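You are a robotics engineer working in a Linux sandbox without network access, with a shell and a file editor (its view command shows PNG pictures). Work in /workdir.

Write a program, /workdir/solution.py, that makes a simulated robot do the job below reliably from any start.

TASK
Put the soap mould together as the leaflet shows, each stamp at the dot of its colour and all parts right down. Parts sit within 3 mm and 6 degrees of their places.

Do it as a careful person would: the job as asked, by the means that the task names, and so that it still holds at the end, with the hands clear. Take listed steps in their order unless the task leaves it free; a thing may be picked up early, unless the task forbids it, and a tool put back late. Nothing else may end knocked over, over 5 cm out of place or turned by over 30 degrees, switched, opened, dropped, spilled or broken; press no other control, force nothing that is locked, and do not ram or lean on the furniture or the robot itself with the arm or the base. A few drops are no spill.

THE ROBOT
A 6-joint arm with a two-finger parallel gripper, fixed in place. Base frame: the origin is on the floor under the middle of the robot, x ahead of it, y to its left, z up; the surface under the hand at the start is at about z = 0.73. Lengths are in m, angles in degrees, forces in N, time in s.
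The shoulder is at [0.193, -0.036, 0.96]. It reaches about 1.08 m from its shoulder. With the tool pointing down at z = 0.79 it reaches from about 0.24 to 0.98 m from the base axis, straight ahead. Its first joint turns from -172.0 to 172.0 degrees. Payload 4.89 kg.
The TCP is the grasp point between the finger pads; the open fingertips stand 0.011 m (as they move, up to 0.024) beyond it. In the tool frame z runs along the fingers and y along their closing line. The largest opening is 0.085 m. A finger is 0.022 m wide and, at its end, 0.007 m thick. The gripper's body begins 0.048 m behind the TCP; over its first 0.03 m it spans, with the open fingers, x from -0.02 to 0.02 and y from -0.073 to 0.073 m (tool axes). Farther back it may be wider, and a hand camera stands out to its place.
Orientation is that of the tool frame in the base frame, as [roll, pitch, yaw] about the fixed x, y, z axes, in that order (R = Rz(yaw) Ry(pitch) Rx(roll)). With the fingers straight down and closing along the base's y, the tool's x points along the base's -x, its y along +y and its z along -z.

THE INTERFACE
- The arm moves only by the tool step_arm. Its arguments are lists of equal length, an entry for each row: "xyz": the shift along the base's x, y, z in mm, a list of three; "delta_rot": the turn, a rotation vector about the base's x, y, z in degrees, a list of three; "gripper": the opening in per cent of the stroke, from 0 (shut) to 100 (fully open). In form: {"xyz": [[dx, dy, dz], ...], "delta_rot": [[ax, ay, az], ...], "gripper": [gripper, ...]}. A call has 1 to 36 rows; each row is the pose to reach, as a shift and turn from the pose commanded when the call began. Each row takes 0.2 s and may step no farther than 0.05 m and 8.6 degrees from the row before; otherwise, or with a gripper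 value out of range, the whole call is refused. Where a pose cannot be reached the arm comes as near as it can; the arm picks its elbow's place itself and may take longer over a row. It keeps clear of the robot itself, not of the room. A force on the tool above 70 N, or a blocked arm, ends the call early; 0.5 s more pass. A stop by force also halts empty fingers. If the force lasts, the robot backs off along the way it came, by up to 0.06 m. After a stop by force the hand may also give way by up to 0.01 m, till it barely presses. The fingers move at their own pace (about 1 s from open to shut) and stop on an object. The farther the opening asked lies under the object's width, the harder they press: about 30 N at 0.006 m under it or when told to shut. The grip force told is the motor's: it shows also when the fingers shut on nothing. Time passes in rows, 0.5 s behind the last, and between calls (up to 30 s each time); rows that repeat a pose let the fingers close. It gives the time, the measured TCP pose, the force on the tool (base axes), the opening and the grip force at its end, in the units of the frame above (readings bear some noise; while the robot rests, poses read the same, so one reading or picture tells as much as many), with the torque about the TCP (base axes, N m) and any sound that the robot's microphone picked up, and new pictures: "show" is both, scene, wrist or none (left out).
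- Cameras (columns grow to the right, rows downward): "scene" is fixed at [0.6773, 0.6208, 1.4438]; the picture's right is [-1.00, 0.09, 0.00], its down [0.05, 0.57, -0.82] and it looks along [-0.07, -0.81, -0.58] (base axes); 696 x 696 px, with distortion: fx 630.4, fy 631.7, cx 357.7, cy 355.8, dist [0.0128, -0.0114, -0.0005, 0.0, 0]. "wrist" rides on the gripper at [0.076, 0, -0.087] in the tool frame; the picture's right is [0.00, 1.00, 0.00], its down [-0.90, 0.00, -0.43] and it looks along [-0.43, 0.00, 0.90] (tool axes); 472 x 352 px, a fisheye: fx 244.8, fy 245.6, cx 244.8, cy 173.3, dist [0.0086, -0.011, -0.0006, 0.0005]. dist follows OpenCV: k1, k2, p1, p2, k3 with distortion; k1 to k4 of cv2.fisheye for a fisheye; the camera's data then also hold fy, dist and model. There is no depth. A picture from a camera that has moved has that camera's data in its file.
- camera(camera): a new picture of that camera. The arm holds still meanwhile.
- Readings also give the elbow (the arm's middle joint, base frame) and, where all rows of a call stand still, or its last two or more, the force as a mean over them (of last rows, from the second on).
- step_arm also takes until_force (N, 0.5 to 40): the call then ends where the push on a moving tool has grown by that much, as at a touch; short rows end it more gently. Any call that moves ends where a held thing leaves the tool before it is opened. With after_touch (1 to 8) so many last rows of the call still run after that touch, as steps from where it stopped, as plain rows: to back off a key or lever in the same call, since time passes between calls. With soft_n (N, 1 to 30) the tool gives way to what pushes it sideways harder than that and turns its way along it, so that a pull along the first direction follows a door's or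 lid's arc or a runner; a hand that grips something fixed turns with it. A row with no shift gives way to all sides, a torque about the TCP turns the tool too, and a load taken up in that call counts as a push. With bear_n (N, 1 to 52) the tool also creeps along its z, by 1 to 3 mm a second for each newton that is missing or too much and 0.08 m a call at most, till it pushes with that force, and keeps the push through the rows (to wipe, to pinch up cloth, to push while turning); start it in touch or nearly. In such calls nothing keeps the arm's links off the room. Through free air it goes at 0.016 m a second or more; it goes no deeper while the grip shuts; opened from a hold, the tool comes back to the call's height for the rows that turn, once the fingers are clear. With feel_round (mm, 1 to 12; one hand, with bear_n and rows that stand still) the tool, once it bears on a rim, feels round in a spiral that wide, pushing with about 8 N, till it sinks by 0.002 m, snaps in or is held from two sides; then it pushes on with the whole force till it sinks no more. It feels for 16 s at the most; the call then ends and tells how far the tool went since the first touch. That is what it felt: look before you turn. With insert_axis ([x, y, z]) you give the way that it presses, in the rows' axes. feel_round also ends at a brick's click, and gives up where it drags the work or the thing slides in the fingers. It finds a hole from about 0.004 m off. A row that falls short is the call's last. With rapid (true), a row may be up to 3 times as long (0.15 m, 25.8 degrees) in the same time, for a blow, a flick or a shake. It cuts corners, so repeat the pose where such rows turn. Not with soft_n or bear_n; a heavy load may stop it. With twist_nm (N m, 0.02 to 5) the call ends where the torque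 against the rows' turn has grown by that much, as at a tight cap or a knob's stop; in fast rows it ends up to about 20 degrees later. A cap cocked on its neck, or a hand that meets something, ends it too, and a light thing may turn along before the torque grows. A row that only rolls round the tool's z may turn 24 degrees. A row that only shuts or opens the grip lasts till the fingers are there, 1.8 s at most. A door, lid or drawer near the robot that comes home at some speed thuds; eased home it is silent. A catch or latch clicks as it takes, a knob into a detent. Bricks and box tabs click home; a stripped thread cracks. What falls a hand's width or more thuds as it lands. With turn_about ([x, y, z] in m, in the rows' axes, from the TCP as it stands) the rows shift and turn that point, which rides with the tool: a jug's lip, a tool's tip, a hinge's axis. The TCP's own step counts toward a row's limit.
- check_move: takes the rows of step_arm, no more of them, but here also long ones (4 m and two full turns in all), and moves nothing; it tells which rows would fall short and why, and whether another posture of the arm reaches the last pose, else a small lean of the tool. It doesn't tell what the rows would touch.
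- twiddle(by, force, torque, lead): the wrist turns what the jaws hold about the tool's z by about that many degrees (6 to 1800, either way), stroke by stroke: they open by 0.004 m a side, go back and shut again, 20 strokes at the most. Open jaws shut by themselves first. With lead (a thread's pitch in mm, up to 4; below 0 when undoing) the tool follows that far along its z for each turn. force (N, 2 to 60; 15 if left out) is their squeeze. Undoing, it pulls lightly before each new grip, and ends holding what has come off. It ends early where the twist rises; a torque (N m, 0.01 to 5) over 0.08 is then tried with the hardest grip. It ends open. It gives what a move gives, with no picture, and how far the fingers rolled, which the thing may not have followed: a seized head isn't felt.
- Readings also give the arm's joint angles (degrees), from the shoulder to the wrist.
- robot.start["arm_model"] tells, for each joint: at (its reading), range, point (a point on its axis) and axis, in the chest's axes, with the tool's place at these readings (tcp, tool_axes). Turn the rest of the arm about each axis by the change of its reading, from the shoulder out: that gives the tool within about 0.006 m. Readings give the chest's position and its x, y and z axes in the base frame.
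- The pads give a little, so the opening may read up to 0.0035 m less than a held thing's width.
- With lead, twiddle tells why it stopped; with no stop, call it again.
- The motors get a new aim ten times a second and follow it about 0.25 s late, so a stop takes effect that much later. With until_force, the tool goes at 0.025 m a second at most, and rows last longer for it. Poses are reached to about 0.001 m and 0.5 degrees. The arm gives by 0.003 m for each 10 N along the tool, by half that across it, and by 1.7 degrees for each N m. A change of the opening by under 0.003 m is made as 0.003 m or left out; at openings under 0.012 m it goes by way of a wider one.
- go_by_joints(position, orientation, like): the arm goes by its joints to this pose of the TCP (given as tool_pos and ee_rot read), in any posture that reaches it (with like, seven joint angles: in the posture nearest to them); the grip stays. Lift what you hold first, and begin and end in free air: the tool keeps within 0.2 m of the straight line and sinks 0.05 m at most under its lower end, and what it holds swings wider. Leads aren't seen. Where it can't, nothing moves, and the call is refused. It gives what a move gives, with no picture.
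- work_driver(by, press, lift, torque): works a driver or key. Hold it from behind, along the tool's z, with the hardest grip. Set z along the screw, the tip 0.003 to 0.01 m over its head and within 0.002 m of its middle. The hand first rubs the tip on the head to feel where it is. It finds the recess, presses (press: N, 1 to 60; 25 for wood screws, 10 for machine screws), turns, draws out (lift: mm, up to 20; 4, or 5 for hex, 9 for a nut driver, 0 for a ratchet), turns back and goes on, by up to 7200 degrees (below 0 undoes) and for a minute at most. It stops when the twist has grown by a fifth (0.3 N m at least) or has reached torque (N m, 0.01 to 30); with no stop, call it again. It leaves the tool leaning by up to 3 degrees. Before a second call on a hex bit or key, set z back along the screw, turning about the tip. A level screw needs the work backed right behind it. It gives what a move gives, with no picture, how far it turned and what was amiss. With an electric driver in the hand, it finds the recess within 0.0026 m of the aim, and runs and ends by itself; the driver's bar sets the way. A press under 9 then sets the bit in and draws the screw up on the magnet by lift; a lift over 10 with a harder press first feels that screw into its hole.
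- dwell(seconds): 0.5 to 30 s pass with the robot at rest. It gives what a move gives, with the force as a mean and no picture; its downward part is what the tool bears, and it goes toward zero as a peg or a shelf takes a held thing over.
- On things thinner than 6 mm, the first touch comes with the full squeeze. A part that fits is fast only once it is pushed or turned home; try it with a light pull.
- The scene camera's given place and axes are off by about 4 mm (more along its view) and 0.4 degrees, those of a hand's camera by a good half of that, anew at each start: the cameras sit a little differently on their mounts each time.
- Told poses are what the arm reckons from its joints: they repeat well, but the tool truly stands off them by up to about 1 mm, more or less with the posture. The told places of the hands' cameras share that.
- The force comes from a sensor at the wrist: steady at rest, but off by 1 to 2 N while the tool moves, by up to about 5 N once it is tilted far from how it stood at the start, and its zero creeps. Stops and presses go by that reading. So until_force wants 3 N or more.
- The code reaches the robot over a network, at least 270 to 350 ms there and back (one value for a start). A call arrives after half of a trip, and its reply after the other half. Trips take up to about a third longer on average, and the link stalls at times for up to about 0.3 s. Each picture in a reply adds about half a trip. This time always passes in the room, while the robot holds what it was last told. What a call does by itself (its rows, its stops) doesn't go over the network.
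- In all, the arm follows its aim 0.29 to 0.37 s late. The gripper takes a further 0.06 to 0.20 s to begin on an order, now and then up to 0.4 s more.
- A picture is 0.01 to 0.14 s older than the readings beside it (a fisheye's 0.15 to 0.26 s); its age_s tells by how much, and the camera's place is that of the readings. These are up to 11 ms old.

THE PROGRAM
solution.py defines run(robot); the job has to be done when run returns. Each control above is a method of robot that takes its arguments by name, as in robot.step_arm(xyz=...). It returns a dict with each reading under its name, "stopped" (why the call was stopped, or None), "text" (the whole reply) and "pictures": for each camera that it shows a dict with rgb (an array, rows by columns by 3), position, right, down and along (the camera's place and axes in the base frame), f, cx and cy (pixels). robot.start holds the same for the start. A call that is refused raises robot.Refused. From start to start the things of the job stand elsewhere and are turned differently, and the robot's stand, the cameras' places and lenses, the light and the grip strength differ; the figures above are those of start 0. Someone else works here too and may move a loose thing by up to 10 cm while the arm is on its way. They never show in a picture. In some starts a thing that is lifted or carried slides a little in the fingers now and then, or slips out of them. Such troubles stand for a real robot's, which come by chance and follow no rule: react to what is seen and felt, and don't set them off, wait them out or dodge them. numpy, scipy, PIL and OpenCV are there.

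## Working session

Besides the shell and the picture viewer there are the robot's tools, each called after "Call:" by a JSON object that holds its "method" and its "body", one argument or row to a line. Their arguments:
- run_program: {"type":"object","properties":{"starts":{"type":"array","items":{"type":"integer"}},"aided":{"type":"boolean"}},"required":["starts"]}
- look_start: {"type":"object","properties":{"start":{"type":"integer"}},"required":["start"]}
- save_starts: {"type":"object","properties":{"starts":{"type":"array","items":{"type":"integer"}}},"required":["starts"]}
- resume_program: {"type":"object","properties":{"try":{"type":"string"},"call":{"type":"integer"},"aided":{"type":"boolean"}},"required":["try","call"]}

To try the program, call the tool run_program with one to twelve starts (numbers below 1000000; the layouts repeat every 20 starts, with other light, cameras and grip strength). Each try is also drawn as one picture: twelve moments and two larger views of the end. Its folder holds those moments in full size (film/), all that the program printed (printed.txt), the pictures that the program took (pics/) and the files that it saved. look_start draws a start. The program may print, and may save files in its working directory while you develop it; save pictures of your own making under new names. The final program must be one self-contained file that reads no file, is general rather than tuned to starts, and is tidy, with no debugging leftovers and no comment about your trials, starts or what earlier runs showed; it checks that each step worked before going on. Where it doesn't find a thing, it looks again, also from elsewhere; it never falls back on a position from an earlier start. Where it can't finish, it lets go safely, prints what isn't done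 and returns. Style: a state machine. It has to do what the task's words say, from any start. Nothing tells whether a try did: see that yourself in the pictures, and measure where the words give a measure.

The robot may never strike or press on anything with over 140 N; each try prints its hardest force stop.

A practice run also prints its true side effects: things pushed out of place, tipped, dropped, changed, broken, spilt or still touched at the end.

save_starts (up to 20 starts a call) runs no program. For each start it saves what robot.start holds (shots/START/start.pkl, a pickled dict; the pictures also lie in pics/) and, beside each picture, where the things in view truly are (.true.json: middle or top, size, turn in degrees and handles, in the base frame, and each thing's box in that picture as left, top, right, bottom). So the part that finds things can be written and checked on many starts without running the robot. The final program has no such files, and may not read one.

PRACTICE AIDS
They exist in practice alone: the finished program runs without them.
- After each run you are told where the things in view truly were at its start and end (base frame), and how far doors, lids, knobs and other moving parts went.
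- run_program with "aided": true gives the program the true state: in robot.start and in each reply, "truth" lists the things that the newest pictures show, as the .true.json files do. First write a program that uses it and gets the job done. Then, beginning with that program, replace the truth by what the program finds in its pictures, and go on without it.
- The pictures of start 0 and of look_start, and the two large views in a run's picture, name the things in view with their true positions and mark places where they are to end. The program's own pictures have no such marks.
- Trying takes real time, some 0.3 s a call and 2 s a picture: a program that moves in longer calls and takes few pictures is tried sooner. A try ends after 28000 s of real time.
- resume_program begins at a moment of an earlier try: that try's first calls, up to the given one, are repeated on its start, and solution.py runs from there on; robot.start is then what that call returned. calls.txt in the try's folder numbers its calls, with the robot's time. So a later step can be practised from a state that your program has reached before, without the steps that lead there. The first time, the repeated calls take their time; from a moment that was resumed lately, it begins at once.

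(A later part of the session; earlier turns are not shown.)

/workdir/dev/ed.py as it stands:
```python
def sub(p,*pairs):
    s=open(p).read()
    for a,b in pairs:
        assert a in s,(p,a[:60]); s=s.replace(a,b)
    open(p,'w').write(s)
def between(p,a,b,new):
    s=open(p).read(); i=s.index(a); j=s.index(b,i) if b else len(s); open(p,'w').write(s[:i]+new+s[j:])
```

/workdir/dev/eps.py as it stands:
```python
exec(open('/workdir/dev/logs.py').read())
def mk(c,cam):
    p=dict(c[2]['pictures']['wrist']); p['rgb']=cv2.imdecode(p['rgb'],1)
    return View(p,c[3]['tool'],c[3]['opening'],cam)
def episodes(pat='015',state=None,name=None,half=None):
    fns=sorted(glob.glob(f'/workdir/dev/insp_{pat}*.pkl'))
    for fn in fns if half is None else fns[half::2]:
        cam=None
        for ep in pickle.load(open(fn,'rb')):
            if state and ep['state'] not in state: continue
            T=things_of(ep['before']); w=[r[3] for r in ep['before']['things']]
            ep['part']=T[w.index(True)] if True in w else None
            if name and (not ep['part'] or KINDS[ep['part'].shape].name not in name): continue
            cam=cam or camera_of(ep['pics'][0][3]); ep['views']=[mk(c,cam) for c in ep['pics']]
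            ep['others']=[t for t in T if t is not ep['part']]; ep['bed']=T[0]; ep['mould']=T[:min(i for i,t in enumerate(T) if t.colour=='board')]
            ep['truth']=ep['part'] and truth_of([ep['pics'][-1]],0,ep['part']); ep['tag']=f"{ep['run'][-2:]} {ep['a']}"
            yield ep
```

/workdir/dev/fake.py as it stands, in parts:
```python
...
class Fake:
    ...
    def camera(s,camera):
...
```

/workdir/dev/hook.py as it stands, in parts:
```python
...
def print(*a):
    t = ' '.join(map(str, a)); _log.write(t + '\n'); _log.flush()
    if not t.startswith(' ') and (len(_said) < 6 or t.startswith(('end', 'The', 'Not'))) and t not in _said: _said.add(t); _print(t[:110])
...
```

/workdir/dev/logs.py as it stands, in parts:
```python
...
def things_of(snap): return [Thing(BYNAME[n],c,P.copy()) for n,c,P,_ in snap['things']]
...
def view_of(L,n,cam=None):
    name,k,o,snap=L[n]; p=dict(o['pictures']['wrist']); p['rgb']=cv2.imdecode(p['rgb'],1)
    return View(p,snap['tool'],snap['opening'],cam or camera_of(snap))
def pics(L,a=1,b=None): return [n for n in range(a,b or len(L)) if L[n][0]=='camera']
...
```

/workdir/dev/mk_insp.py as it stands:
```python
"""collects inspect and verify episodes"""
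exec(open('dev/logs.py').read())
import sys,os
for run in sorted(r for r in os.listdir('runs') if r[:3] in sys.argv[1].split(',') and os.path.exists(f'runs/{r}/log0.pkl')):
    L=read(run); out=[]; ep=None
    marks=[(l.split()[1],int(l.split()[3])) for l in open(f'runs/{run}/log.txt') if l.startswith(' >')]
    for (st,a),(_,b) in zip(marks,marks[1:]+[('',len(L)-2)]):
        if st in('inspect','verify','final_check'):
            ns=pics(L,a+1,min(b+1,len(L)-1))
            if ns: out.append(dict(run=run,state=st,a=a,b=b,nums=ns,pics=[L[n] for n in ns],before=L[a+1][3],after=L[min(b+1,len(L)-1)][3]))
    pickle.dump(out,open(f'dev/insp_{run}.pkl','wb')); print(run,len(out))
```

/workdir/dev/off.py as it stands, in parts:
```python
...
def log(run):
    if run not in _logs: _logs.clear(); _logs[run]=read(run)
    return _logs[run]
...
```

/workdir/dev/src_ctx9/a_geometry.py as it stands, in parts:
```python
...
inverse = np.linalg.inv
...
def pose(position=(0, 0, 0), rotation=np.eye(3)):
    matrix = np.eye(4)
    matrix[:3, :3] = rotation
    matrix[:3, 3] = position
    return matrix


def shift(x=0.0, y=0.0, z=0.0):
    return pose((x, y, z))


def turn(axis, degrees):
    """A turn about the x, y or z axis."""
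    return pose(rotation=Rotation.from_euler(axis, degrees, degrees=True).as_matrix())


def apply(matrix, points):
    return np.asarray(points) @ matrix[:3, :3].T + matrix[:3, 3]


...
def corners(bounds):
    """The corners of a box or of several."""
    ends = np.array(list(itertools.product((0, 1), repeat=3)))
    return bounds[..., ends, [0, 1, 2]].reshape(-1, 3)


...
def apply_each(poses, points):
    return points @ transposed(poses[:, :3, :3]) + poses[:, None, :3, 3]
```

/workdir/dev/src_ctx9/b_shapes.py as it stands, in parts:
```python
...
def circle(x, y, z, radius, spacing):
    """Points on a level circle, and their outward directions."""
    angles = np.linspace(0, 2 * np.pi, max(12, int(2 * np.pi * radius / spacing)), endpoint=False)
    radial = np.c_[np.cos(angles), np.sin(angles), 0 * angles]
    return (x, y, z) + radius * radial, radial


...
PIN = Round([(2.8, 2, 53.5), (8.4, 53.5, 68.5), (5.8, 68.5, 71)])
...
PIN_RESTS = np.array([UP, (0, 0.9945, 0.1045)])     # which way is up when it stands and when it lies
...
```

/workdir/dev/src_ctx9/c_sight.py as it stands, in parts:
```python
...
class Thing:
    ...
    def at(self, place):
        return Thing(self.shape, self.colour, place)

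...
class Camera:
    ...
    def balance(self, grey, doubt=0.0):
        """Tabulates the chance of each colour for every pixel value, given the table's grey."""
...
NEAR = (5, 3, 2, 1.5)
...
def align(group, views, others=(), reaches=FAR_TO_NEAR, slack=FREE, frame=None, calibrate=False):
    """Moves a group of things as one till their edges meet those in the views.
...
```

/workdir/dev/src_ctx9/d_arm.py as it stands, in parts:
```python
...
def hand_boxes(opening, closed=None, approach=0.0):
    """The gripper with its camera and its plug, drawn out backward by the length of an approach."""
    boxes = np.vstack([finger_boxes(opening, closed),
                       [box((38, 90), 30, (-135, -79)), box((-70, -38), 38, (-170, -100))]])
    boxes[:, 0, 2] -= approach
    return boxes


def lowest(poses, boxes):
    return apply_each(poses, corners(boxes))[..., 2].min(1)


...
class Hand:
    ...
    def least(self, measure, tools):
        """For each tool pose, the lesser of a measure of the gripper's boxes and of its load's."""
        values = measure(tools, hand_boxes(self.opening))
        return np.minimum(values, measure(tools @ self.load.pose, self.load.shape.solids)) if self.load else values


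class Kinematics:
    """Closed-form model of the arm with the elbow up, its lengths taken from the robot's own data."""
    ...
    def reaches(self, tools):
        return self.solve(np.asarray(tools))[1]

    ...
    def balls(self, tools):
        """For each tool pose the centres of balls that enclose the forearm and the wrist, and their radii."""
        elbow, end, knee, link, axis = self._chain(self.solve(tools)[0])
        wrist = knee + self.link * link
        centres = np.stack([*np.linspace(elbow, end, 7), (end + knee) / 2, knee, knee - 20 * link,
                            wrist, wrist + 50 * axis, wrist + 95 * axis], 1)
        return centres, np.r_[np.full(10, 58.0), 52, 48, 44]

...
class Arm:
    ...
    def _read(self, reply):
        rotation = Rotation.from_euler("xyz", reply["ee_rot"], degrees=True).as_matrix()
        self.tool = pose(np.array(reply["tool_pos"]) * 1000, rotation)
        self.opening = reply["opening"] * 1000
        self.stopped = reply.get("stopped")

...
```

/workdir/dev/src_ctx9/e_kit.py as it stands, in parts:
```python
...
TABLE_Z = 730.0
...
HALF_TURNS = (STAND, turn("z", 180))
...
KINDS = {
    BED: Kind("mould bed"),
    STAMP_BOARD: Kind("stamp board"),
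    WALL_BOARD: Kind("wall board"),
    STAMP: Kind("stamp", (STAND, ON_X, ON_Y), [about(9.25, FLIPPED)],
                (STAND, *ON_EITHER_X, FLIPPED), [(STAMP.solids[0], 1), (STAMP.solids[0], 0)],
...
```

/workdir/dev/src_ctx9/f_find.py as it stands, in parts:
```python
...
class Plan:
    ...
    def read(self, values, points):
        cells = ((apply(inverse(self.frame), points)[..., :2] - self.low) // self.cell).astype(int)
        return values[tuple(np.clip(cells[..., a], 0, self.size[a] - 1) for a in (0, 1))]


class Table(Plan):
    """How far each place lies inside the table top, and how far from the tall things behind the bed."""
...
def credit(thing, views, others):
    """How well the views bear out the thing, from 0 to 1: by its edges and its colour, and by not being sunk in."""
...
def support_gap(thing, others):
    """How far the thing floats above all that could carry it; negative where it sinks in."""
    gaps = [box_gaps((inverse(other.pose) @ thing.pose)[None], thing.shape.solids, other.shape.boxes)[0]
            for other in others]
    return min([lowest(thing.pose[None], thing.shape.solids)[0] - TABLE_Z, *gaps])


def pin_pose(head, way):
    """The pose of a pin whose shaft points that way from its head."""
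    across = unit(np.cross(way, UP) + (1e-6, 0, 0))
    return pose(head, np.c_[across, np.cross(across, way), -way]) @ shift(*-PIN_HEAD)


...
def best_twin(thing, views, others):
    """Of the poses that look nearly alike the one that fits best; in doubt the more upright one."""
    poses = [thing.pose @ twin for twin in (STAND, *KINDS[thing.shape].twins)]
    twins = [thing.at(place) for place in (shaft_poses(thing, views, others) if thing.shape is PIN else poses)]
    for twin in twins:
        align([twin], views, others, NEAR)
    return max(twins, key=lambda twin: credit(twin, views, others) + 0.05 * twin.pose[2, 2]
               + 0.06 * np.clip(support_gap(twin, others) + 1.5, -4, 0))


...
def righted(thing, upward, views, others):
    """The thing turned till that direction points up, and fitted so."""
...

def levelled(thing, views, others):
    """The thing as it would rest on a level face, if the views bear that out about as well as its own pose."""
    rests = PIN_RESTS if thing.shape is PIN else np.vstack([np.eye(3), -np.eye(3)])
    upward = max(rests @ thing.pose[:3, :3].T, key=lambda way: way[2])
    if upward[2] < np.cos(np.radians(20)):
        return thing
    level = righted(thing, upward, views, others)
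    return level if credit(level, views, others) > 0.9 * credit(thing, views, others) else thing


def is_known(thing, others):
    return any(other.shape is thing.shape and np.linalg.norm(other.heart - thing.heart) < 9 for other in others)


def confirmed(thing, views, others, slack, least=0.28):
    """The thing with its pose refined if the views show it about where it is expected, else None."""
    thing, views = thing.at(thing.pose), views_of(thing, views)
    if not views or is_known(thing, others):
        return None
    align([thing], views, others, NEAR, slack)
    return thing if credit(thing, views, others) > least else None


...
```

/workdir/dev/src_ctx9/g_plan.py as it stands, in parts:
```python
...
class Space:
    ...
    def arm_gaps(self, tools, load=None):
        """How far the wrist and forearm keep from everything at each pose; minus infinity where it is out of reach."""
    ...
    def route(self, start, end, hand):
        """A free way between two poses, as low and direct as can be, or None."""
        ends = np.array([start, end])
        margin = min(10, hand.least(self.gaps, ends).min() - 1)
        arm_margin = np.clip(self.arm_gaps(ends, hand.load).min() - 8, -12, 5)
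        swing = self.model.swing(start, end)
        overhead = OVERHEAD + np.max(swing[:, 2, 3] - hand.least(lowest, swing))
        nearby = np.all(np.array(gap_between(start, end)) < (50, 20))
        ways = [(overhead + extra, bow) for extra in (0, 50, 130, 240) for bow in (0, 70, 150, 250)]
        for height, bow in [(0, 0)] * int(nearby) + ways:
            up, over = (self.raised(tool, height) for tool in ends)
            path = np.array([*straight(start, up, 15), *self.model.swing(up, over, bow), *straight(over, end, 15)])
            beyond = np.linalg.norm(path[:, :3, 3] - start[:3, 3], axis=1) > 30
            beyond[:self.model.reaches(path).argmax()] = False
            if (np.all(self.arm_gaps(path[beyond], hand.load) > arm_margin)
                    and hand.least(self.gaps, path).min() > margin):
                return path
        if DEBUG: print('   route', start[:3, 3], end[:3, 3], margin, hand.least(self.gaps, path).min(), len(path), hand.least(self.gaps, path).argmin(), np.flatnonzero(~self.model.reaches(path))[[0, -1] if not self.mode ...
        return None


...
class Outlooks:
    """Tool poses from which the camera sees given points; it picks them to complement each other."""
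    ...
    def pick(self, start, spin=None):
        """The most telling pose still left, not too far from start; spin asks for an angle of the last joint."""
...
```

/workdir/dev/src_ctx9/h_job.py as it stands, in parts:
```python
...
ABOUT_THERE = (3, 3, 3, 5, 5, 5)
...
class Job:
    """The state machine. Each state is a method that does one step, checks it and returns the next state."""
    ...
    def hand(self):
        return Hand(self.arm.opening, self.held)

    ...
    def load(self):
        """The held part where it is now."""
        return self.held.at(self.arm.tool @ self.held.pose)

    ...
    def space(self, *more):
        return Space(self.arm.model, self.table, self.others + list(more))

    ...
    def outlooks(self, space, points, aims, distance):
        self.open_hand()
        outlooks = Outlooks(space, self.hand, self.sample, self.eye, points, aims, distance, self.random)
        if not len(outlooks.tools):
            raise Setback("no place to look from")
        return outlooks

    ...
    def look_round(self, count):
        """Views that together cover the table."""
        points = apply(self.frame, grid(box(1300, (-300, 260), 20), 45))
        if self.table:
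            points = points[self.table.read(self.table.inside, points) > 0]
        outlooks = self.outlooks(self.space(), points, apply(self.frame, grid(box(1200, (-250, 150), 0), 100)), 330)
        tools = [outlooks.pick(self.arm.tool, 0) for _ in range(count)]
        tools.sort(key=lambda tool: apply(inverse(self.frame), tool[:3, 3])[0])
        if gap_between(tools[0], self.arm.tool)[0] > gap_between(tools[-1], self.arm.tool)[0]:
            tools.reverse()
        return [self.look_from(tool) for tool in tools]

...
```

```bash
cd /workdir && cat > /tmp/e1.py <<'EOF'
exec(open('/workdir/dev/ed.py').read())
sub('/workdir/src/g_plan.py',
("""        arm_margin = np.clip(self.arm_gaps(ends, hand.load).min() - 8, -12, 5)
""","""        at_ends = self.arm_gaps(ends, hand.load) - 8
        arm_margin = np.clip(at_ends.min(), -12, 5)
"""),
("""            beyond = np.linalg.norm(path[:, :3, 3] - start[:3, 3], axis=1) > 30
            beyond[:self.model.reaches(path).argmax()] = False
            if (np.all(self.arm_gaps(path[beyond], hand.load) > arm_margin)
                    and hand.least(self.gaps, path).min() > margin):
                return path
""","""            gaps = self.arm_gaps(path, hand.load)
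            leaving = np.arange(len(path)) < np.argmax(gaps > arm_margin)   # it may begin where it would not go
            beyond = np.linalg.norm(path[:, :3, 3] - start[:3, 3], axis=1) > 30
            if (np.all((gaps >= np.where(leaving, at_ends[0], arm_margin))[beyond])
                    and hand.least(self.gaps, path).min() > margin):
                return path
"""))
EOF
python3 /tmp/e1.py && python3 dev/build.py && cat > dev/t_60.py <<'EOF'
exec(open('dev/off.py').read())
run='020_start60'; L=log(run); print(len(L), [c[0] for c in L[28:]])
snap=L[-1][3]
class R: start=L[0]; Refused=RuntimeError
job=Job(R()); st=[c for c in L[1:-1] if c[0]=='step_arm'][-1]; job.arm._read(st[2])
job.table=Table.__new__(Table); job.table.__dict__=pickle.load(open(f'runs/{run}/table.pkl','rb')) if os.path.exists(f'runs/{run}/table.pkl') else None
print(job.arm.tool[:3,3])
EOF
python3 dev/t_60.py; ls runs/020_start60; python3 - <<'EOF'
import json,glob
f=sorted(glob.glob('/workdir/shots/0/pics/*scene*.true.json'))[0]
d=json.load(open(f))
for t in (d if isinstance(d,list) else d.get('things',d)):
    print({k:v for k,v in t.items() if k!='box'})
EOF
```

```text
2276 lines
34 ['camera', 'step_arm', 'camera', 'step_arm', 'camera', 'end']
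calls.txt
film
film.png
log.txt
log0.pkl
pics
printed.txt
solution.py
{'name': 'soap mould bed', 'centre': [0.536, -0.333, 0.741], 'size': [0.3, 0.13, 0.022], 'yaw': -133.0, 'tilt': 0, 'foot_top_z': [0.73, 0.752]}
{'name': 'purple soap stamp', 'centre': [0.205, -0.549, 0.749], 'size': [0.042, 0.054, 0.014], 'yaw': -25.0, 'tilt': 0, 'foot_top_z': [0.742, 0.756]}
{'name': 'green soap stamp', 'centre': [0.285, -0.34, 0.747], 'size': [0.042, 0.054, 0.014], 'yaw': -65.0, 'tilt': 27, 'foot_top_z': [0.726, 0.768]}
{'name': 'yellow soap stamp', 'centre': [0.296, -0.458, 0.749], 'size': [0.042, 0.054, 0.014], 'yaw': -45.0, 'tilt': 0, 'foot_top_z': [0.742, 0.756]}
{'name': 'pink soap stamp', 'centre': [0.147, -0.457, 0.749], 'size': [0.042, 0.054, 0.014], 'yaw': -150.0, 'tilt': 0, 'foot_top_z': [0.742, 0.756]}
{'name': 'long mould wall', 'centre': [0.86, -0.007, 0.761], 'size': [0.276, 0.016, 0.045], 'yaw': 102.0, 'tilt': 5, 'foot_top_z': [0.73, 0.792]}
{'name': 'short mould wall', 'centre': [0.676, -0.116, 0.762], 'size': [0.012, 0.065, 0.04], 'yaw': -25.0, 'tilt': 0, 'foot_top_z': [0.742, 0.782]}
{'name': 'brass yoke', 'centre': [0.506, -0.147, 0.746], 'size': [0.012, 0.094, 0.032], 'yaw': 177.0, 'tilt': 0, 'foot_top_z': [0.73, 0.762]}
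{'name': 'long mould wall', 'centre': [0.746, -0.066, 0.764], 'size': [0.276, 0.016, 0.045], 'yaw': -41.0, 'tilt': 0, 'foot_top_z': [0.742, 0.787]}
{'name': 'short mould wall', 'centre': [0.732, -0.341, 0.75], 'size': [0.012, 0.065, 0.04], 'yaw': -85.0, 'tilt': 0, 'foot_top_z': [0.73, 0.77]}
{'name': 'brass yoke', 'centre': [0.823, -0.217, 0.752], 'size': [0.012, 0.094, 0.032], 'yaw': 0.0, 'tilt': 8, 'foot_top_z': [0.73, 0.774]}
{'name': 'white divider', 'centre': [0.368, -0.502, 0.77], 'size': [0.004, 0.065, 0.056], 'yaw': -135.0, 'tilt': 0, 'foot_top_z': [0.742, 0.798]}
{'name': 'white divider', 'centre': [0.322, -0.548, 0.77], 'size': [0.004, 0.065, 0.056], 'yaw': -135.0, 'tilt': 0, 'foot_top_z': [0.742, 0.798]}
{'name': 'white divider', 'centre': [0.276, -0.594, 0.77], 'size': [0.004, 0.065, 0.056], 'yaw': -135.0, 'tilt': 0, 'foot_top_z': [0.742, 0.798]}
{'name': 'red locking pin', 'centre': [0.436, -0.547, 0.777], 'size': [0.017, 0.017, 0.071], 'yaw': -135.0, 'tilt': 0, 'foot_top_z': [0.742, 0.813]}
{'name': 'red locking pin', 'centre': [0.398, -0.585, 0.777], 'size': [0.017, 0.017, 0.071], 'yaw': -135.0, 'tilt': 0, 'foot_top_z': [0.742, 0.813]}Traceback (most recent call last):
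  File "/workdir/dev/t_60.py", line 6, in <module>
    job.table=Table.__new__(Table); job.table.__dict__=pickle.load(open(f'runs/{run}/table.pkl','rb')) if os.path.exists(f'runs/{run}/table.pkl') else None
                                    ^^^^^^^^^^^^^^^^^^
TypeError: __dict__ must be set to a dictionary, not a 'NoneType'
```

```bash
cd /workdir && grep -n "leaving" src/g_plan.py && cat > dev/t_60.py <<'EOF'
exec(open('dev/off.py').read())
run='020_start60'; L=log(run)
snap=L[-2][3]
class R: start=L[0]; Refused=RuntimeError
job=Job(R()); st=[c for c in L[1:-1] if c[0]=='step_arm'][-1]; job.arm._read(st[2])
job.camera.mount=snap['mount']; job.camera.balance(snap['grey'])
T=things_of(L[-1][3]); job.bed=T[0]; job.boards=[t for t in T if t.colour=='board']; job.loose=[t for t in T[1:] if t.colour!='board']
job.frame=max((job.bed.pose@h for h in HALF_TURNS),key=lambda p:p[:2,1]@p[:2,3])
V=[view_of(L,n,job.camera) for n in pics(L,9,len(L)-1)]; print(len(V))
job.table=Table(job.frame,V)
print(job.arm.tool[:3,3], apply(inverse(job.frame),job.arm.tool[:3,3]), job.space().arm_gaps(job.arm.tool[None]))
ok=0
for p in job.loose:
    job.part=p
    skin=apply(p.pose,p.shape.skin); pts=job.random.choice(skin,24)
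    o=Outlooks(job.space(),job.hand,job.sample,job.eye,pts,[pts.mean(0)],185,job.random)
    g=o.pick(job.arm.tool); path=job.space(p).route(job.arm.tool,g,job.hand)
    print(p.name, None if path is None else (len(path), job.space().arm_gaps(path)[:14].round()))
im=np.dstack([job.table.inside>0,job.table.room==0,np.zeros_like(job.table.room)])*200
im=np.ascontiguousarray(im.astype(np.uint8))
for v in V:
    tool=v.told@inverse(job.eye)
    c,r=job.arm.model.balls(tool[None])
    for q in c[0]:
        l=((apply(inverse(job.frame),q)[:2]-job.table.low)//6).astype(int); cv2.circle(im,(int(l[1]),int(l[0])),1,(255,255,255),-1)
cv2.imwrite('dev/a.png',cv2.resize(im.transpose(1,0,2)[::-1],None,fx=3,fy=3,interpolation=cv2.INTER_NEAREST))
EOF
python3 dev/t_60.py
```

```text
85:            leaving = np.arange(len(path)) < np.argmax(gaps > arm_margin)   # it may begin where it would not go
87:            if (np.all((gaps >= np.where(leaving, at_ends[0], arm_margin))[beyond])
12
[ 212.2 -804.6  956.7] [566.31  80.04 226.7 ] [-67.]
long wall (68, array([-67., -67., -61., -48., -37., -21.,  -7.,  11.,  26.,  40.,  54.,  70.,  81.,  87.]))
long wall (74, array([-67., -67., -67., -54., -42., -27., -15.,   0.,  11.,  26.,  40.,  51.,  62.,  78.]))
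purple stamp (24, array([-67., -67., -67., -67., -67., -61., -61., -54., -42., -37., -29., -20., -12.,   1.]))
green stamp (38, array([-67., -67., -67., -67., -61., -59., -48., -40., -29., -21., -10.,   3.,  11.,  24.]))
yellow stamp (32, array([-67., -67., -67., -67., -67., -59., -54., -42., -35., -29., -16.,  -2.,   3.,  16.]))
pink stamp (31, array([-67., -67., -67., -67., -67., -67., -67., -59., -50., -45., -37., -25., -16.,  -8.]))
short wall (59, array([-67., -67., -61., -45., -29., -15.,   0.,  15.,  30.,  46.,  61.,  78.,  88., 103.]))
short wall (53, array([-67., -67., -61., -40., -25., -10.,   5.,  20.,  35.,  54.,  74.,  83., 101., 103.]))
yoke (63, array([-67., -67., -54., -37., -21.,   1.,  16.,  35.,  49.,  68.,  86., 102., 120., 120.]))
yoke (51, array([-67., -67., -67., -61., -54., -42., -35., -19.,  -8.,  -2.,  13.,  30.,  41.,  56.]))
pin (25, array([-67., -67., -67., -67., -59., -45., -35., -29., -13.,  -2.,   8.,  22.,  31.,  49.]))
pin (21, array([-67., -67., -67., -67., -55., -42., -35., -25., -10.,   0.,  19.,  30.,  44.,  57.]))
pin (20, array([-67., -67., -67., -67., -59., -48., -42., -29., -19.,  -8.,   1.,  15.,  25.,  38.]))
pin (18, array([-67., -67., -67., -67., -61., -55., -45., -35., -29., -20.,  -7.,   3.,  16.,  30.]))
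divider (27, array([-67., -67., -67., -67., -59., -48., -37., -29., -19.,  -8.,   5.,  15.,  28.,  41.]))
divider (26, array([-67., -67., -67., -67., -67., -55., -50., -37., -32., -21.,  -8.,   0.,  10.,  23.]))
divider (19, array([-67., -67., -67., -67., -67., -59., -54., -42., -33., -25., -15.,  -5.,   8.,  22.]))
```

View /workdir/dev/a.png

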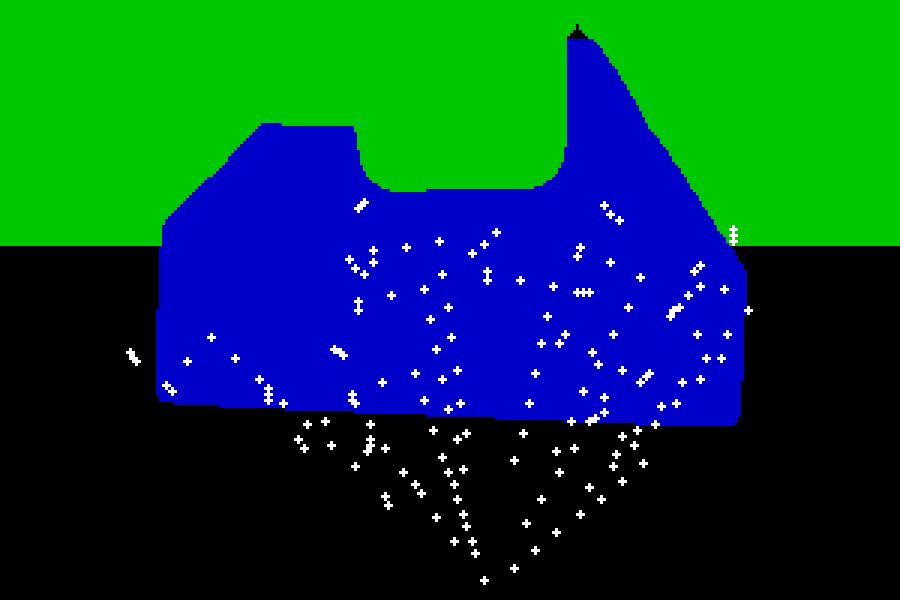

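View /workdir/start0/pics/000_scene.png

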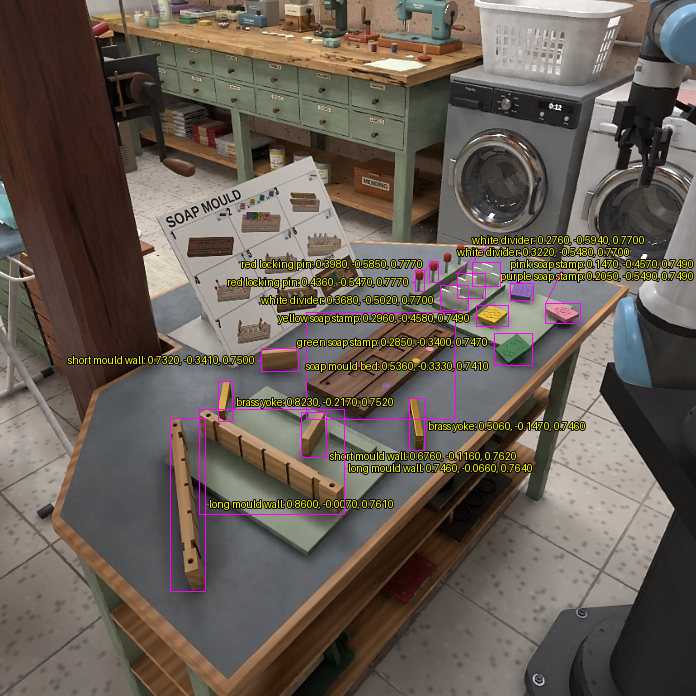

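```bash
cd /workdir && cat > dev/t_first.py <<'EOF'
exec(open('dev/off.py').read())
for run in sorted(r for r in os.listdir('runs') if r[:3] in ('015','016','020') and os.path.exists(f'runs/{r}/log0.pkl')):
    f=open(f'runs/{run}/log0.pkl','rb'); L=[]
    try:
        for i in range(36): L.append(pickle.load(f))
    except Exception: pass
    model=Kinematics(L[0]); bed=next((things_of(c[3])[0] for c in L[::-1] if isinstance(c,tuple) and c[3]['things']),None)
    if bed is None: continue
    frame=max((bed.pose@h for h in HALF_TURNS),key=lambda p:p[:2,1]@p[:2,3])
    tools=np.array([c[3]['tool'] for c in L[1:] if c[0]=='camera' and c[3]['state'] in('survey','calibrate','find_bed')])
    c,r=model.balls(tools); c=apply(inverse(frame),c); H=apply(inverse(frame),apply_each(tools,corners(hand_boxes(85))))
    y=(c[...,1]+r); i=np.unravel_index(y.argmax(),y.shape); j=np.unravel_index(H[...,1].argmax(),H.shape[:2])
    left=np.where(c[...,0]<-100,y,-999).max(); hl=np.where(H[...,0]<-100,H[...,1],-999).max()
    print(run[-2:],'ball',round(y.max()),c[i].round(),'hand',H[j].round(),'left',round(left),round(hl))
EOF
python3 dev/t_first.py
```

```text
31 ball 256 [372. 204. 463.] hand [386. 263. 381.] left 177 195
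32 ball 116 [-119.   64.  415.] hand [-93. 109. 327.] left 116 97
33 ball 229 [317. 177. 416.] hand [287. 220. 328.] left 101 136
35 ball 200 [-19. 148. 425.] hand [-42. 216. 353.] left 26 209
37 ball 224 [147. 172. 344.] hand [100. 195. 257.] left 142 150
38 ball 167 [172. 115. 349.] hand [118. 138. 194.] left 30 33
39 ball 176 [171. 124. 467.] hand [460. 195. 339.] left 39 61
43 ball 197 [154. 145. 344.] hand [458. 202. 409.] left 77 113
46 ball 242 [299. 190. 416.] hand [267. 231. 328.] left 85 103
49 ball 190 [156. 138. 460.] hand [138. 188. 373.] left 160 180
51 ball 176 [-29. 124. 467.] hand [-64. 194. 401.] left 78 161
53 ball 232 [315. 180. 415.] hand [286. 223. 327.] left 82 99
55 ball 180 [-33. 128. 466.] hand [-38. 198. 392.] left 70 159
57 ball 286 [ 31. 234. 461.] hand [ 43. 286. 374.] left 92 125
58 ball 174 [165. 122. 349.] hand [111. 144. 194.] left 36 58
59 ball 192 [252. 140. 414.] hand [ 71. 183. 374.] left 63 98
63 ball 171 [136. 119. 466.] hand [135. 189. 391.] left 67 148
66 ball 204 [361. 152. 345.] hand [565. 194. 348.] left 18 41
69 ball 190 [287. 138. 346.] hand [-57. 188. 408.] left 63 143
52 ball 80 [358.  28. 463.] hand [ 67.  94. 392.] left 51 42
60 ball 247 [-169.  195.  464.] hand [-179.  255.  382.] left 247 255
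64 ball 198 [157. 146. 415.] hand [ 70. 182. 374.] left 49 46
67 ball 284 [289. 232. 345.] hand [247. 262. 257.] left 251 257
70 ball 182 [-13. 130. 345.] hand [-22. 162. 379.] left 71 102
72 ball 128 [208.  76. 416.] hand [179. 119. 328.] left 45 94
74 ball 336 [103. 284. 416.] hand [ 75. 328. 329.] left 252 184
76 ball 169 [-128.  117.  466.] hand [-176.  190.  333.] left 169 190
78 ball 166 [168. 114. 349.] hand [325. 156. 380.] left 31 52
79 ball 182 [ 44. 130. 344.] hand [ 25. 134. 243.] left 44 83
```

```bash
cd /workdir && python3 dev/mk_insp.py 020 && ls dev/insp_* | wc -l && df -h /workdir | tail -1
```

```text
020_start52 41
020_start60 0
020_start64 40
020_start67 35
020_start70 37
020_start72 40
020_start74 38
020_start76 36
020_start78 38
020_start79 39
19
/dev/vda        252G  6.7G   75G   9% /
```

```bash
cd /workdir && cat > /tmp/e2.py <<'EOF'
exec(open('/workdir/dev/ed.py').read())
sub('/workdir/src/h_job.py',
("""        tools = [outlooks.pick(self.arm.tool, 0) for _ in range(count)]
""","""        if not self.table:      # it is not known yet what stands behind the bed
            hands = apply_each(inverse(self.frame) @ outlooks.tools, corners(hand_boxes(85)))
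            outlooks.worth[hands[..., 1].max(1) > 190] = 0
        tools = [outlooks.pick(self.arm.tool, 0) for _ in range(count)]
"""))
EOF
python3 /tmp/e2.py && python3 dev/build.py && cat > dev/t_lev.py <<'EOF'
import sys
exec(open('dev/eps.py').read())
out=[]
for pat in ('015','020'):
  for ep in episodes(pat,state=('inspect',),half=int(sys.argv[1])):
    p=ep['part']; V=ep['views'][:2]; O=ep['others']; tr=ep['truth']
    if p is None or tr is None or len(V)<2: continue
    if np.linalg.norm(np.array(tr['centre'])*1000-p.centre)>12: continue
    q=p.at(p.pose); align([q],V,O,(8,6,*NEAR),ABOUT_THERE)
    rests=PIN_RESTS if q.shape is PIN else np.vstack([np.eye(3),-np.eye(3)])
    up=max(rests@q.pose[:3,:3].T,key=lambda w:w[2]); t=np.degrees(np.arccos(min(up[2],1)))
    if t>20: continue
    l=righted(q,up,V,O)
    out.append((ep['tag'],KINDS[q.shape].name,tr['tilt'],t,credit(q,V,O),credit(l,V,O),support_gap(q,O),support_gap(l,O),lowest(l.pose[None],l.shape.solids)[0]-730))
pickle.dump(out,open(f'dev/lev{sys.argv[1]}.pkl','wb'))
EOF
(python3 dev/t_lev.py 0 & python3 dev/t_lev.py 1; wait) 2>&1 | tail -5; python3 - <<'EOF'
import pickle,numpy as np
R=pickle.load(open('/workdir/dev/lev0.pkl','rb'))+pickle.load(open('/workdir/dev/lev1.pkl','rb')); print(len(R))
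for r in R:
    tt=min(r[2]%90,90-r[2]%90)
    if r[1] in('pin','divider') and tt==0: continue
    if tt>0 or r[3]>2.5 or abs(r[7])>1.5: print(r[0].ljust(7),r[1].ljust(10),'true',r[2],'fit %.1f own %.2f lev %.2f gap %.1f %.1f low %.1f'%r[3:], 'LEVEL' if r[5]>.9*r[4] else '')
EOF
```

```text
2279 lines
312
31 96   stamp      true 20 fit 19.8 own 0.80 lev 0.52 gap -0.2 -2.0 low 5.0 
31 261  long wall  true 98 fit 8.3 own 0.63 lev 0.33 gap -0.2 -4.9 low 7.1 
31 512  short wall true 0 fit 12.4 own 0.28 lev 0.08 gap 2.1 2.6 low 2.6 
31 645  yoke       true 0 fit 8.4 own 0.65 lev 0.61 gap -2.0 -1.4 low 10.6 LEVEL
31 687  yoke       true 0 fit 8.5 own 0.48 lev 0.48 gap 0.2 -1.1 low -1.1 LEVEL
33 32   stamp      true 8 fit 9.6 own 0.77 lev 0.52 gap -0.3 -5.1 low 1.9 
33 97   stamp      true 9 fit 8.2 own 0.78 lev 0.50 gap -1.8 -3.2 low 1.9 
38 131  stamp      true 0 fit 12.9 own 0.62 lev 0.84 gap 1.0 -0.7 low 11.3 LEVEL
38 233  long wall  true 4 fit 4.2 own 0.55 lev 0.24 gap -0.4 -4.9 low 7.1 
38 439  short wall true 0 fit 0.2 own 0.53 lev 0.53 gap -2.1 -2.0 low -2.0 LEVEL
38 671  yoke       true 8 fit 8.4 own 0.55 lev 0.27 gap -1.5 -6.0 low 3.8 
43 130  stamp      true 14 fit 12.3 own 0.79 lev 0.55 gap -3.6 -3.2 low 4.9 
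43 201  long wall  true 7 fit 6.4 own 0.86 lev 0.35 gap -0.1 -5.3 low 6.7 
49 167  stamp      true 0 fit 10.6 own 0.63 lev 0.76 gap -1.7 -0.2 low 11.8 LEVEL
49 209  stamp      true 0 fit 13.0 own 0.63 lev 0.91 gap 0.1 -0.5 low 11.5 LEVEL
49 531  short wall true 0 fit 1.2 own 0.65 lev 0.62 gap -3.4 -3.1 low 28.4 LEVEL
49 632  yoke       true 0 fit 3.6 own 0.52 lev 0.57 gap -0.7 -0.3 low -0.3 LEVEL
49 738  yoke       true 0 fit 6.3 own 0.69 lev 0.56 gap -1.7 -1.0 low -1.0 
52 140  stamp      true 10 fit 11.0 own 0.72 lev 0.61 gap -3.1 -3.4 low 3.6 
52 268  long wall  true 95 fit 5.4 own 0.53 lev 0.30 gap 0.1 -5.0 low 6.9 
52 447  short wall true 0 fit 0.7 own 0.62 lev 0.62 gap -2.0 -1.6 low 10.4 LEVEL
52 478  short wall true 104 fit 15.6 own 0.76 lev 0.50 gap 0.9 -2.4 low 7.0 
64 109  stamp      true 11 fit 11.8 own 0.76 lev 0.65 gap 0.2 -3.1 low 18.1 
64 148  stamp      true 4 fit 4.6 own 0.78 lev 0.68 gap -0.6 -2.1 low 23.4 
64 222  stamp      true 18 fit 17.5 own 0.79 lev 0.37 gap -0.0 -2.5 low 7.5 
70 65   stamp      true 11 fit 9.7 own 0.79 lev 0.43 gap 0.1 -1.3 low 5.7 
70 410  short wall true 0 fit 0.0 own 0.69 lev 0.69 gap -1.5 -1.5 low -1.5 LEVEL
70 537  yoke       true 0 fit 2.5 own 0.57 lev 0.53 gap 0.3 0.4 low 0.4 LEVEL
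70 567  yoke       true 8 fit 7.7 own 0.62 lev 0.36 gap -1.8 -7.0 low 5.0 
74 32   stamp      true 8 fit 8.0 own 0.70 lev 0.58 gap 0.1 -2.9 low 0.6 
74 214  long wall  true 7 fit 7.0 own 0.82 lev 0.34 gap -0.5 -1.5 low 10.5 
74 288  long wall  true 94 fit 5.0 own 0.66 lev 0.33 gap -0.2 -3.3 low 8.6 
74 506  short wall true 13 fit 12.6 own 0.74 lev 0.37 gap -1.0 -3.1 low 5.6 
78 235  long wall  true 4 fit 4.3 own 0.64 lev 0.35 gap 0.0 -5.3 low 6.7 
78 623  yoke       true 8 fit 9.2 own 0.62 lev 0.32 gap -1.4 -5.7 low 3.3 
32 96   stamp      true 10 fit 4.9 own 0.55 lev 0.47 gap -2.3 -1.6 low 5.6 
32 287  long wall  true 95 fit 5.7 own 0.72 lev 0.37 gap 0.0 -5.1 low 6.9 
32 498  short wall true 104 fit 14.8 own 0.82 lev 0.47 gap -0.1 -1.9 low 8.1 
37 151  stamp      true 0 fit 0.8 own 0.92 lev 0.89 gap -1.9 -1.6 low -1.6 LEVEL
37 285  long wall  true 0 fit 18.4 own 0.34 lev 0.65 gap 11.2 12.4 low 12.4 LEVEL
37 537  short wall true 0 fit 0.5 own 0.40 lev 0.47 gap -0.1 -2.0 low 24.4 LEVEL
37 584  short wall true 4 fit 4.1 own 0.49 lev 0.41 gap -3.1 -3.8 low 23.2 
37 588  short wall true 90 fit 0.3 own 0.33 lev 0.34 gap -10.6 -10.4 low 1.6 LEVEL
37 621  long wall  true 4 fit 4.4 own 0.47 lev 0.45 gap -10.1 -7.0 low 16.7 LEVEL
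46 271  long wall  true 97 fit 7.7 own 0.57 lev 0.31 gap 0.2 -4.8 low 7.2 
46 304  long wall  true 97 fit 7.5 own 0.59 lev 0.31 gap 0.5 -4.1 low 7.9 
46 337  long wall  true 97 fit 7.2 own 0.47 lev 0.27 gap -0.1 -5.3 low 6.7 
46 370  long wall  true 97 fit 7.6 own 0.62 lev 0.36 gap -0.2 -4.7 low 7.2 
46 403  long wall  true 97 fit 7.9 own 0.61 lev 0.37 gap 0.4 -4.9 low 7.0 
46 436  long wall  true 97 fit 7.4 own 0.51 lev 0.30 gap -0.2 -5.1 low 6.8 
46 469  long wall  true 97 fit 7.5 own 0.50 lev 0.28 gap 0.0 -4.9 low 7.1 
46 502  long wall  true 97 fit 8.2 own 0.59 lev 0.36 gap 0.6 -4.9 low 7.0 
46 535  long wall  true 97 fit 7.6 own 0.53 lev 0.29 gap 0.4 -4.2 low 7.8 
46 568  long wall  true 97 fit 7.9 own 0.62 lev 0.36 gap 0.4 -5.3 low 6.6 
46 601  long wall  true 97 fit 8.0 own 0.61 lev 0.36 gap 0.4 -5.1 low 6.8 
46 634  long wall  true 97 fit 7.4 own 0.50 lev 0.28 gap 0.4 -5.1 low 6.8 
46 670  long wall  true 97 fit 7.3 own 0.51 lev 0.28 gap 0.3 -5.4 low 6.6 
46 703  long wall  true 97 fit 7.5 own 0.50 lev 0.29 gap -0.1 -5.2 low 6.8 
67 165  long wall  true 7 fit 7.2 own 0.71 lev 0.14 gap -0.5 -6.5 low 5.5 
67 510  yoke       true 0 fit 0.6 own 0.68 lev 0.68 gap -2.7 -2.2 low 9.8 LEVEL
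67 540  yoke       true 8 fit 7.6 own 0.54 lev 0.39 gap -1.7 -5.7 low 6.3 
72 131  stamp      true 10 fit 11.1 own 0.71 lev 0.65 gap -3.1 -3.6 low 3.4 LEVEL
72 184  stamp      true 0 fit 13.6 own 0.54 lev 0.68 gap -0.8 0.3 low 17.7 LEVEL
72 283  long wall  true 95 fit 5.7 own 0.69 lev 0.39 gap -0.2 -5.1 low 5.4 
72 492  short wall true 105 fit 10.7 own 0.57 lev 0.49 gap -1.4 -3.8 low 8.0 
76 206  long wall  true 6 fit 6.4 own 0.76 lev 0.26 gap 0.4 -5.7 low 6.3 
76 557  yoke       true 0 fit 9.7 own 0.67 lev 0.54 gap -1.2 -0.1 low -0.1 
76 589  yoke       true 8 fit 7.6 own 0.64 lev 0.38 gap -0.1 -4.0 low 8.0 
79 413  short wall true 0 fit 1.7 own 0.75 lev 0.78 gap -2.5 -2.4 low -2.4 LEVEL
79 598  yoke       true 90 fit 2.6 own 0.60 lev 0.54 gap -1.3 -0.6 low -0.1 LEVEL
```

```bash
cd /workdir && cat > dev/t_lev.py <<'EOF'
import sys
exec(open('dev/eps.py').read())
out=[]
def tilt(q):
    rests=PIN_RESTS if q.shape is PIN else np.vstack([np.eye(3),-np.eye(3)])
    up=max(rests@q.pose[:3,:3].T,key=lambda w:w[2]); return up,np.degrees(np.arccos(min(up[2],1)))
for pat in ('015','020'):
  for ep in episodes(pat,state=('inspect',),half=int(sys.argv[1])):
    p=ep['part']; V=ep['views'][:2]; O=ep['others']; tr=ep['truth']
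    if p is None or tr is None or len(V)<2 or p.shape is PIN: continue
    c=np.array(tr['centre'])*1000
    if np.linalg.norm(c-p.centre)>12: continue
    q=p.at(p.pose); align([q],V,O,(8,6,*NEAR),ABOUT_THERE)
    up,t=tilt(q)
    if t>20: continue
    l=righted(q,up,V,O); f=shift(*l.heart)
    T=[l.at(f@turn('z',w)@turn('x',9)@turn('z',-w)@inverse(f)@l.pose) for w in range(0,360,60)]
    for x in T: align([x],V,O,(3,2,1.5))
    d=lambda x:(tilt(x)[1],credit(x,V,O),support_gap(x,O),lowest(x.pose[None],x.shape.solids)[0]-730,np.linalg.norm(x.centre-c))
    out.append((ep['tag'],KINDS[q.shape].name,tr['tilt'],d(l),d(q),[d(x) for x in T]))
pickle.dump(out,open(f'dev/lev{sys.argv[1]}.pkl','wb'))
EOF
(python3 dev/t_lev.py 0 & python3 dev/t_lev.py 1; wait) 2>&1 | tail -5; cat > dev/t_lev2.py <<'EOF'
import pickle,numpy as np
R=pickle.load(open('/workdir/dev/lev0.pkl','rb'))+pickle.load(open('/workdir/dev/lev1.pkl','rb')); print(len(R))
def old(l,q,T): return l if l[1]>.9*q[1] else q
def rule(lo,multi,pen=0):
    def f(l,q,T):
        b=max([q]+T*multi,key=lambda x:x[1]+pen*np.clip(x[2]+1.5,-4,0))
        off=max(abs(l[2]),min(abs(l[3]),abs(l[3]-12)))
        return l if l[1]>np.interp(off,(1.5,3),(lo,.97))*b[1] else b
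    return f
for name,f in dict(old=old,a75=rule(.75,0),a80=rule(.8,0),m75=rule(.75,1),m70=rule(.7,1),m75p=rule(.75,1,.04)).items():
    bad=[]
    for tag,n,tt,l,q,T in R:
        tt=min(tt%90,90-tt%90); x=f(l,q,T)
        if abs(x[0]-tt)>2.5: bad.append(f'{tag} {n} {tt}->{x[0]:.0f} ({l[1]:.2f} {x[1]:.2f} g{l[2]:.1f} low{l[3]:.1f})')
    print(name,len(bad),bad)
EOF
python3 dev/t_lev2.py
```

```text
280
old 7 ['31 512 short wall 0->12 (0.08 0.28 g2.6 low2.6)', '49 738 yoke 0->6 (0.56 0.69 g-1.0 low-1.0)', '32 96 stamp 10->5 (0.47 0.55 g-1.6 low5.6)', '37 621 long wall 4->0 (0.45 0.45 g-7.0 low16.7)', '72 131 stamp 10->0 (0.65 0.65 g-3.6 low3.4)', '72 492 short wall 15->11 (0.49 0.57 g-3.8 low8.0)', '76 557 yoke 0->10 (0.54 0.67 g-0.1 low-0.1)']
a75 3 ['31 512 short wall 0->12 (0.08 0.28 g2.6 low2.6)', '32 96 stamp 10->5 (0.47 0.55 g-1.6 low5.6)', '72 492 short wall 15->11 (0.49 0.57 g-3.8 low8.0)']
a80 3 ['31 512 short wall 0->12 (0.08 0.28 g2.6 low2.6)', '32 96 stamp 10->5 (0.47 0.55 g-1.6 low5.6)', '72 492 short wall 15->11 (0.49 0.57 g-3.8 low8.0)']
m75 3 ['43 130 stamp 14->11 (0.55 0.81 g-3.2 low4.9)', '49 531 short wall 0->8 (0.62 0.67 g-3.1 low28.4)', '72 492 short wall 15->11 (0.49 0.57 g-3.8 low8.0)']
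m70 3 ['43 130 stamp 14->11 (0.55 0.81 g-3.2 low4.9)', '49 531 short wall 0->8 (0.62 0.67 g-3.1 low28.4)', '72 492 short wall 15->11 (0.49 0.57 g-3.8 low8.0)']
m75p 1 ['72 492 short wall 15->11 (0.49 0.57 g-3.8 low8.0)']
```

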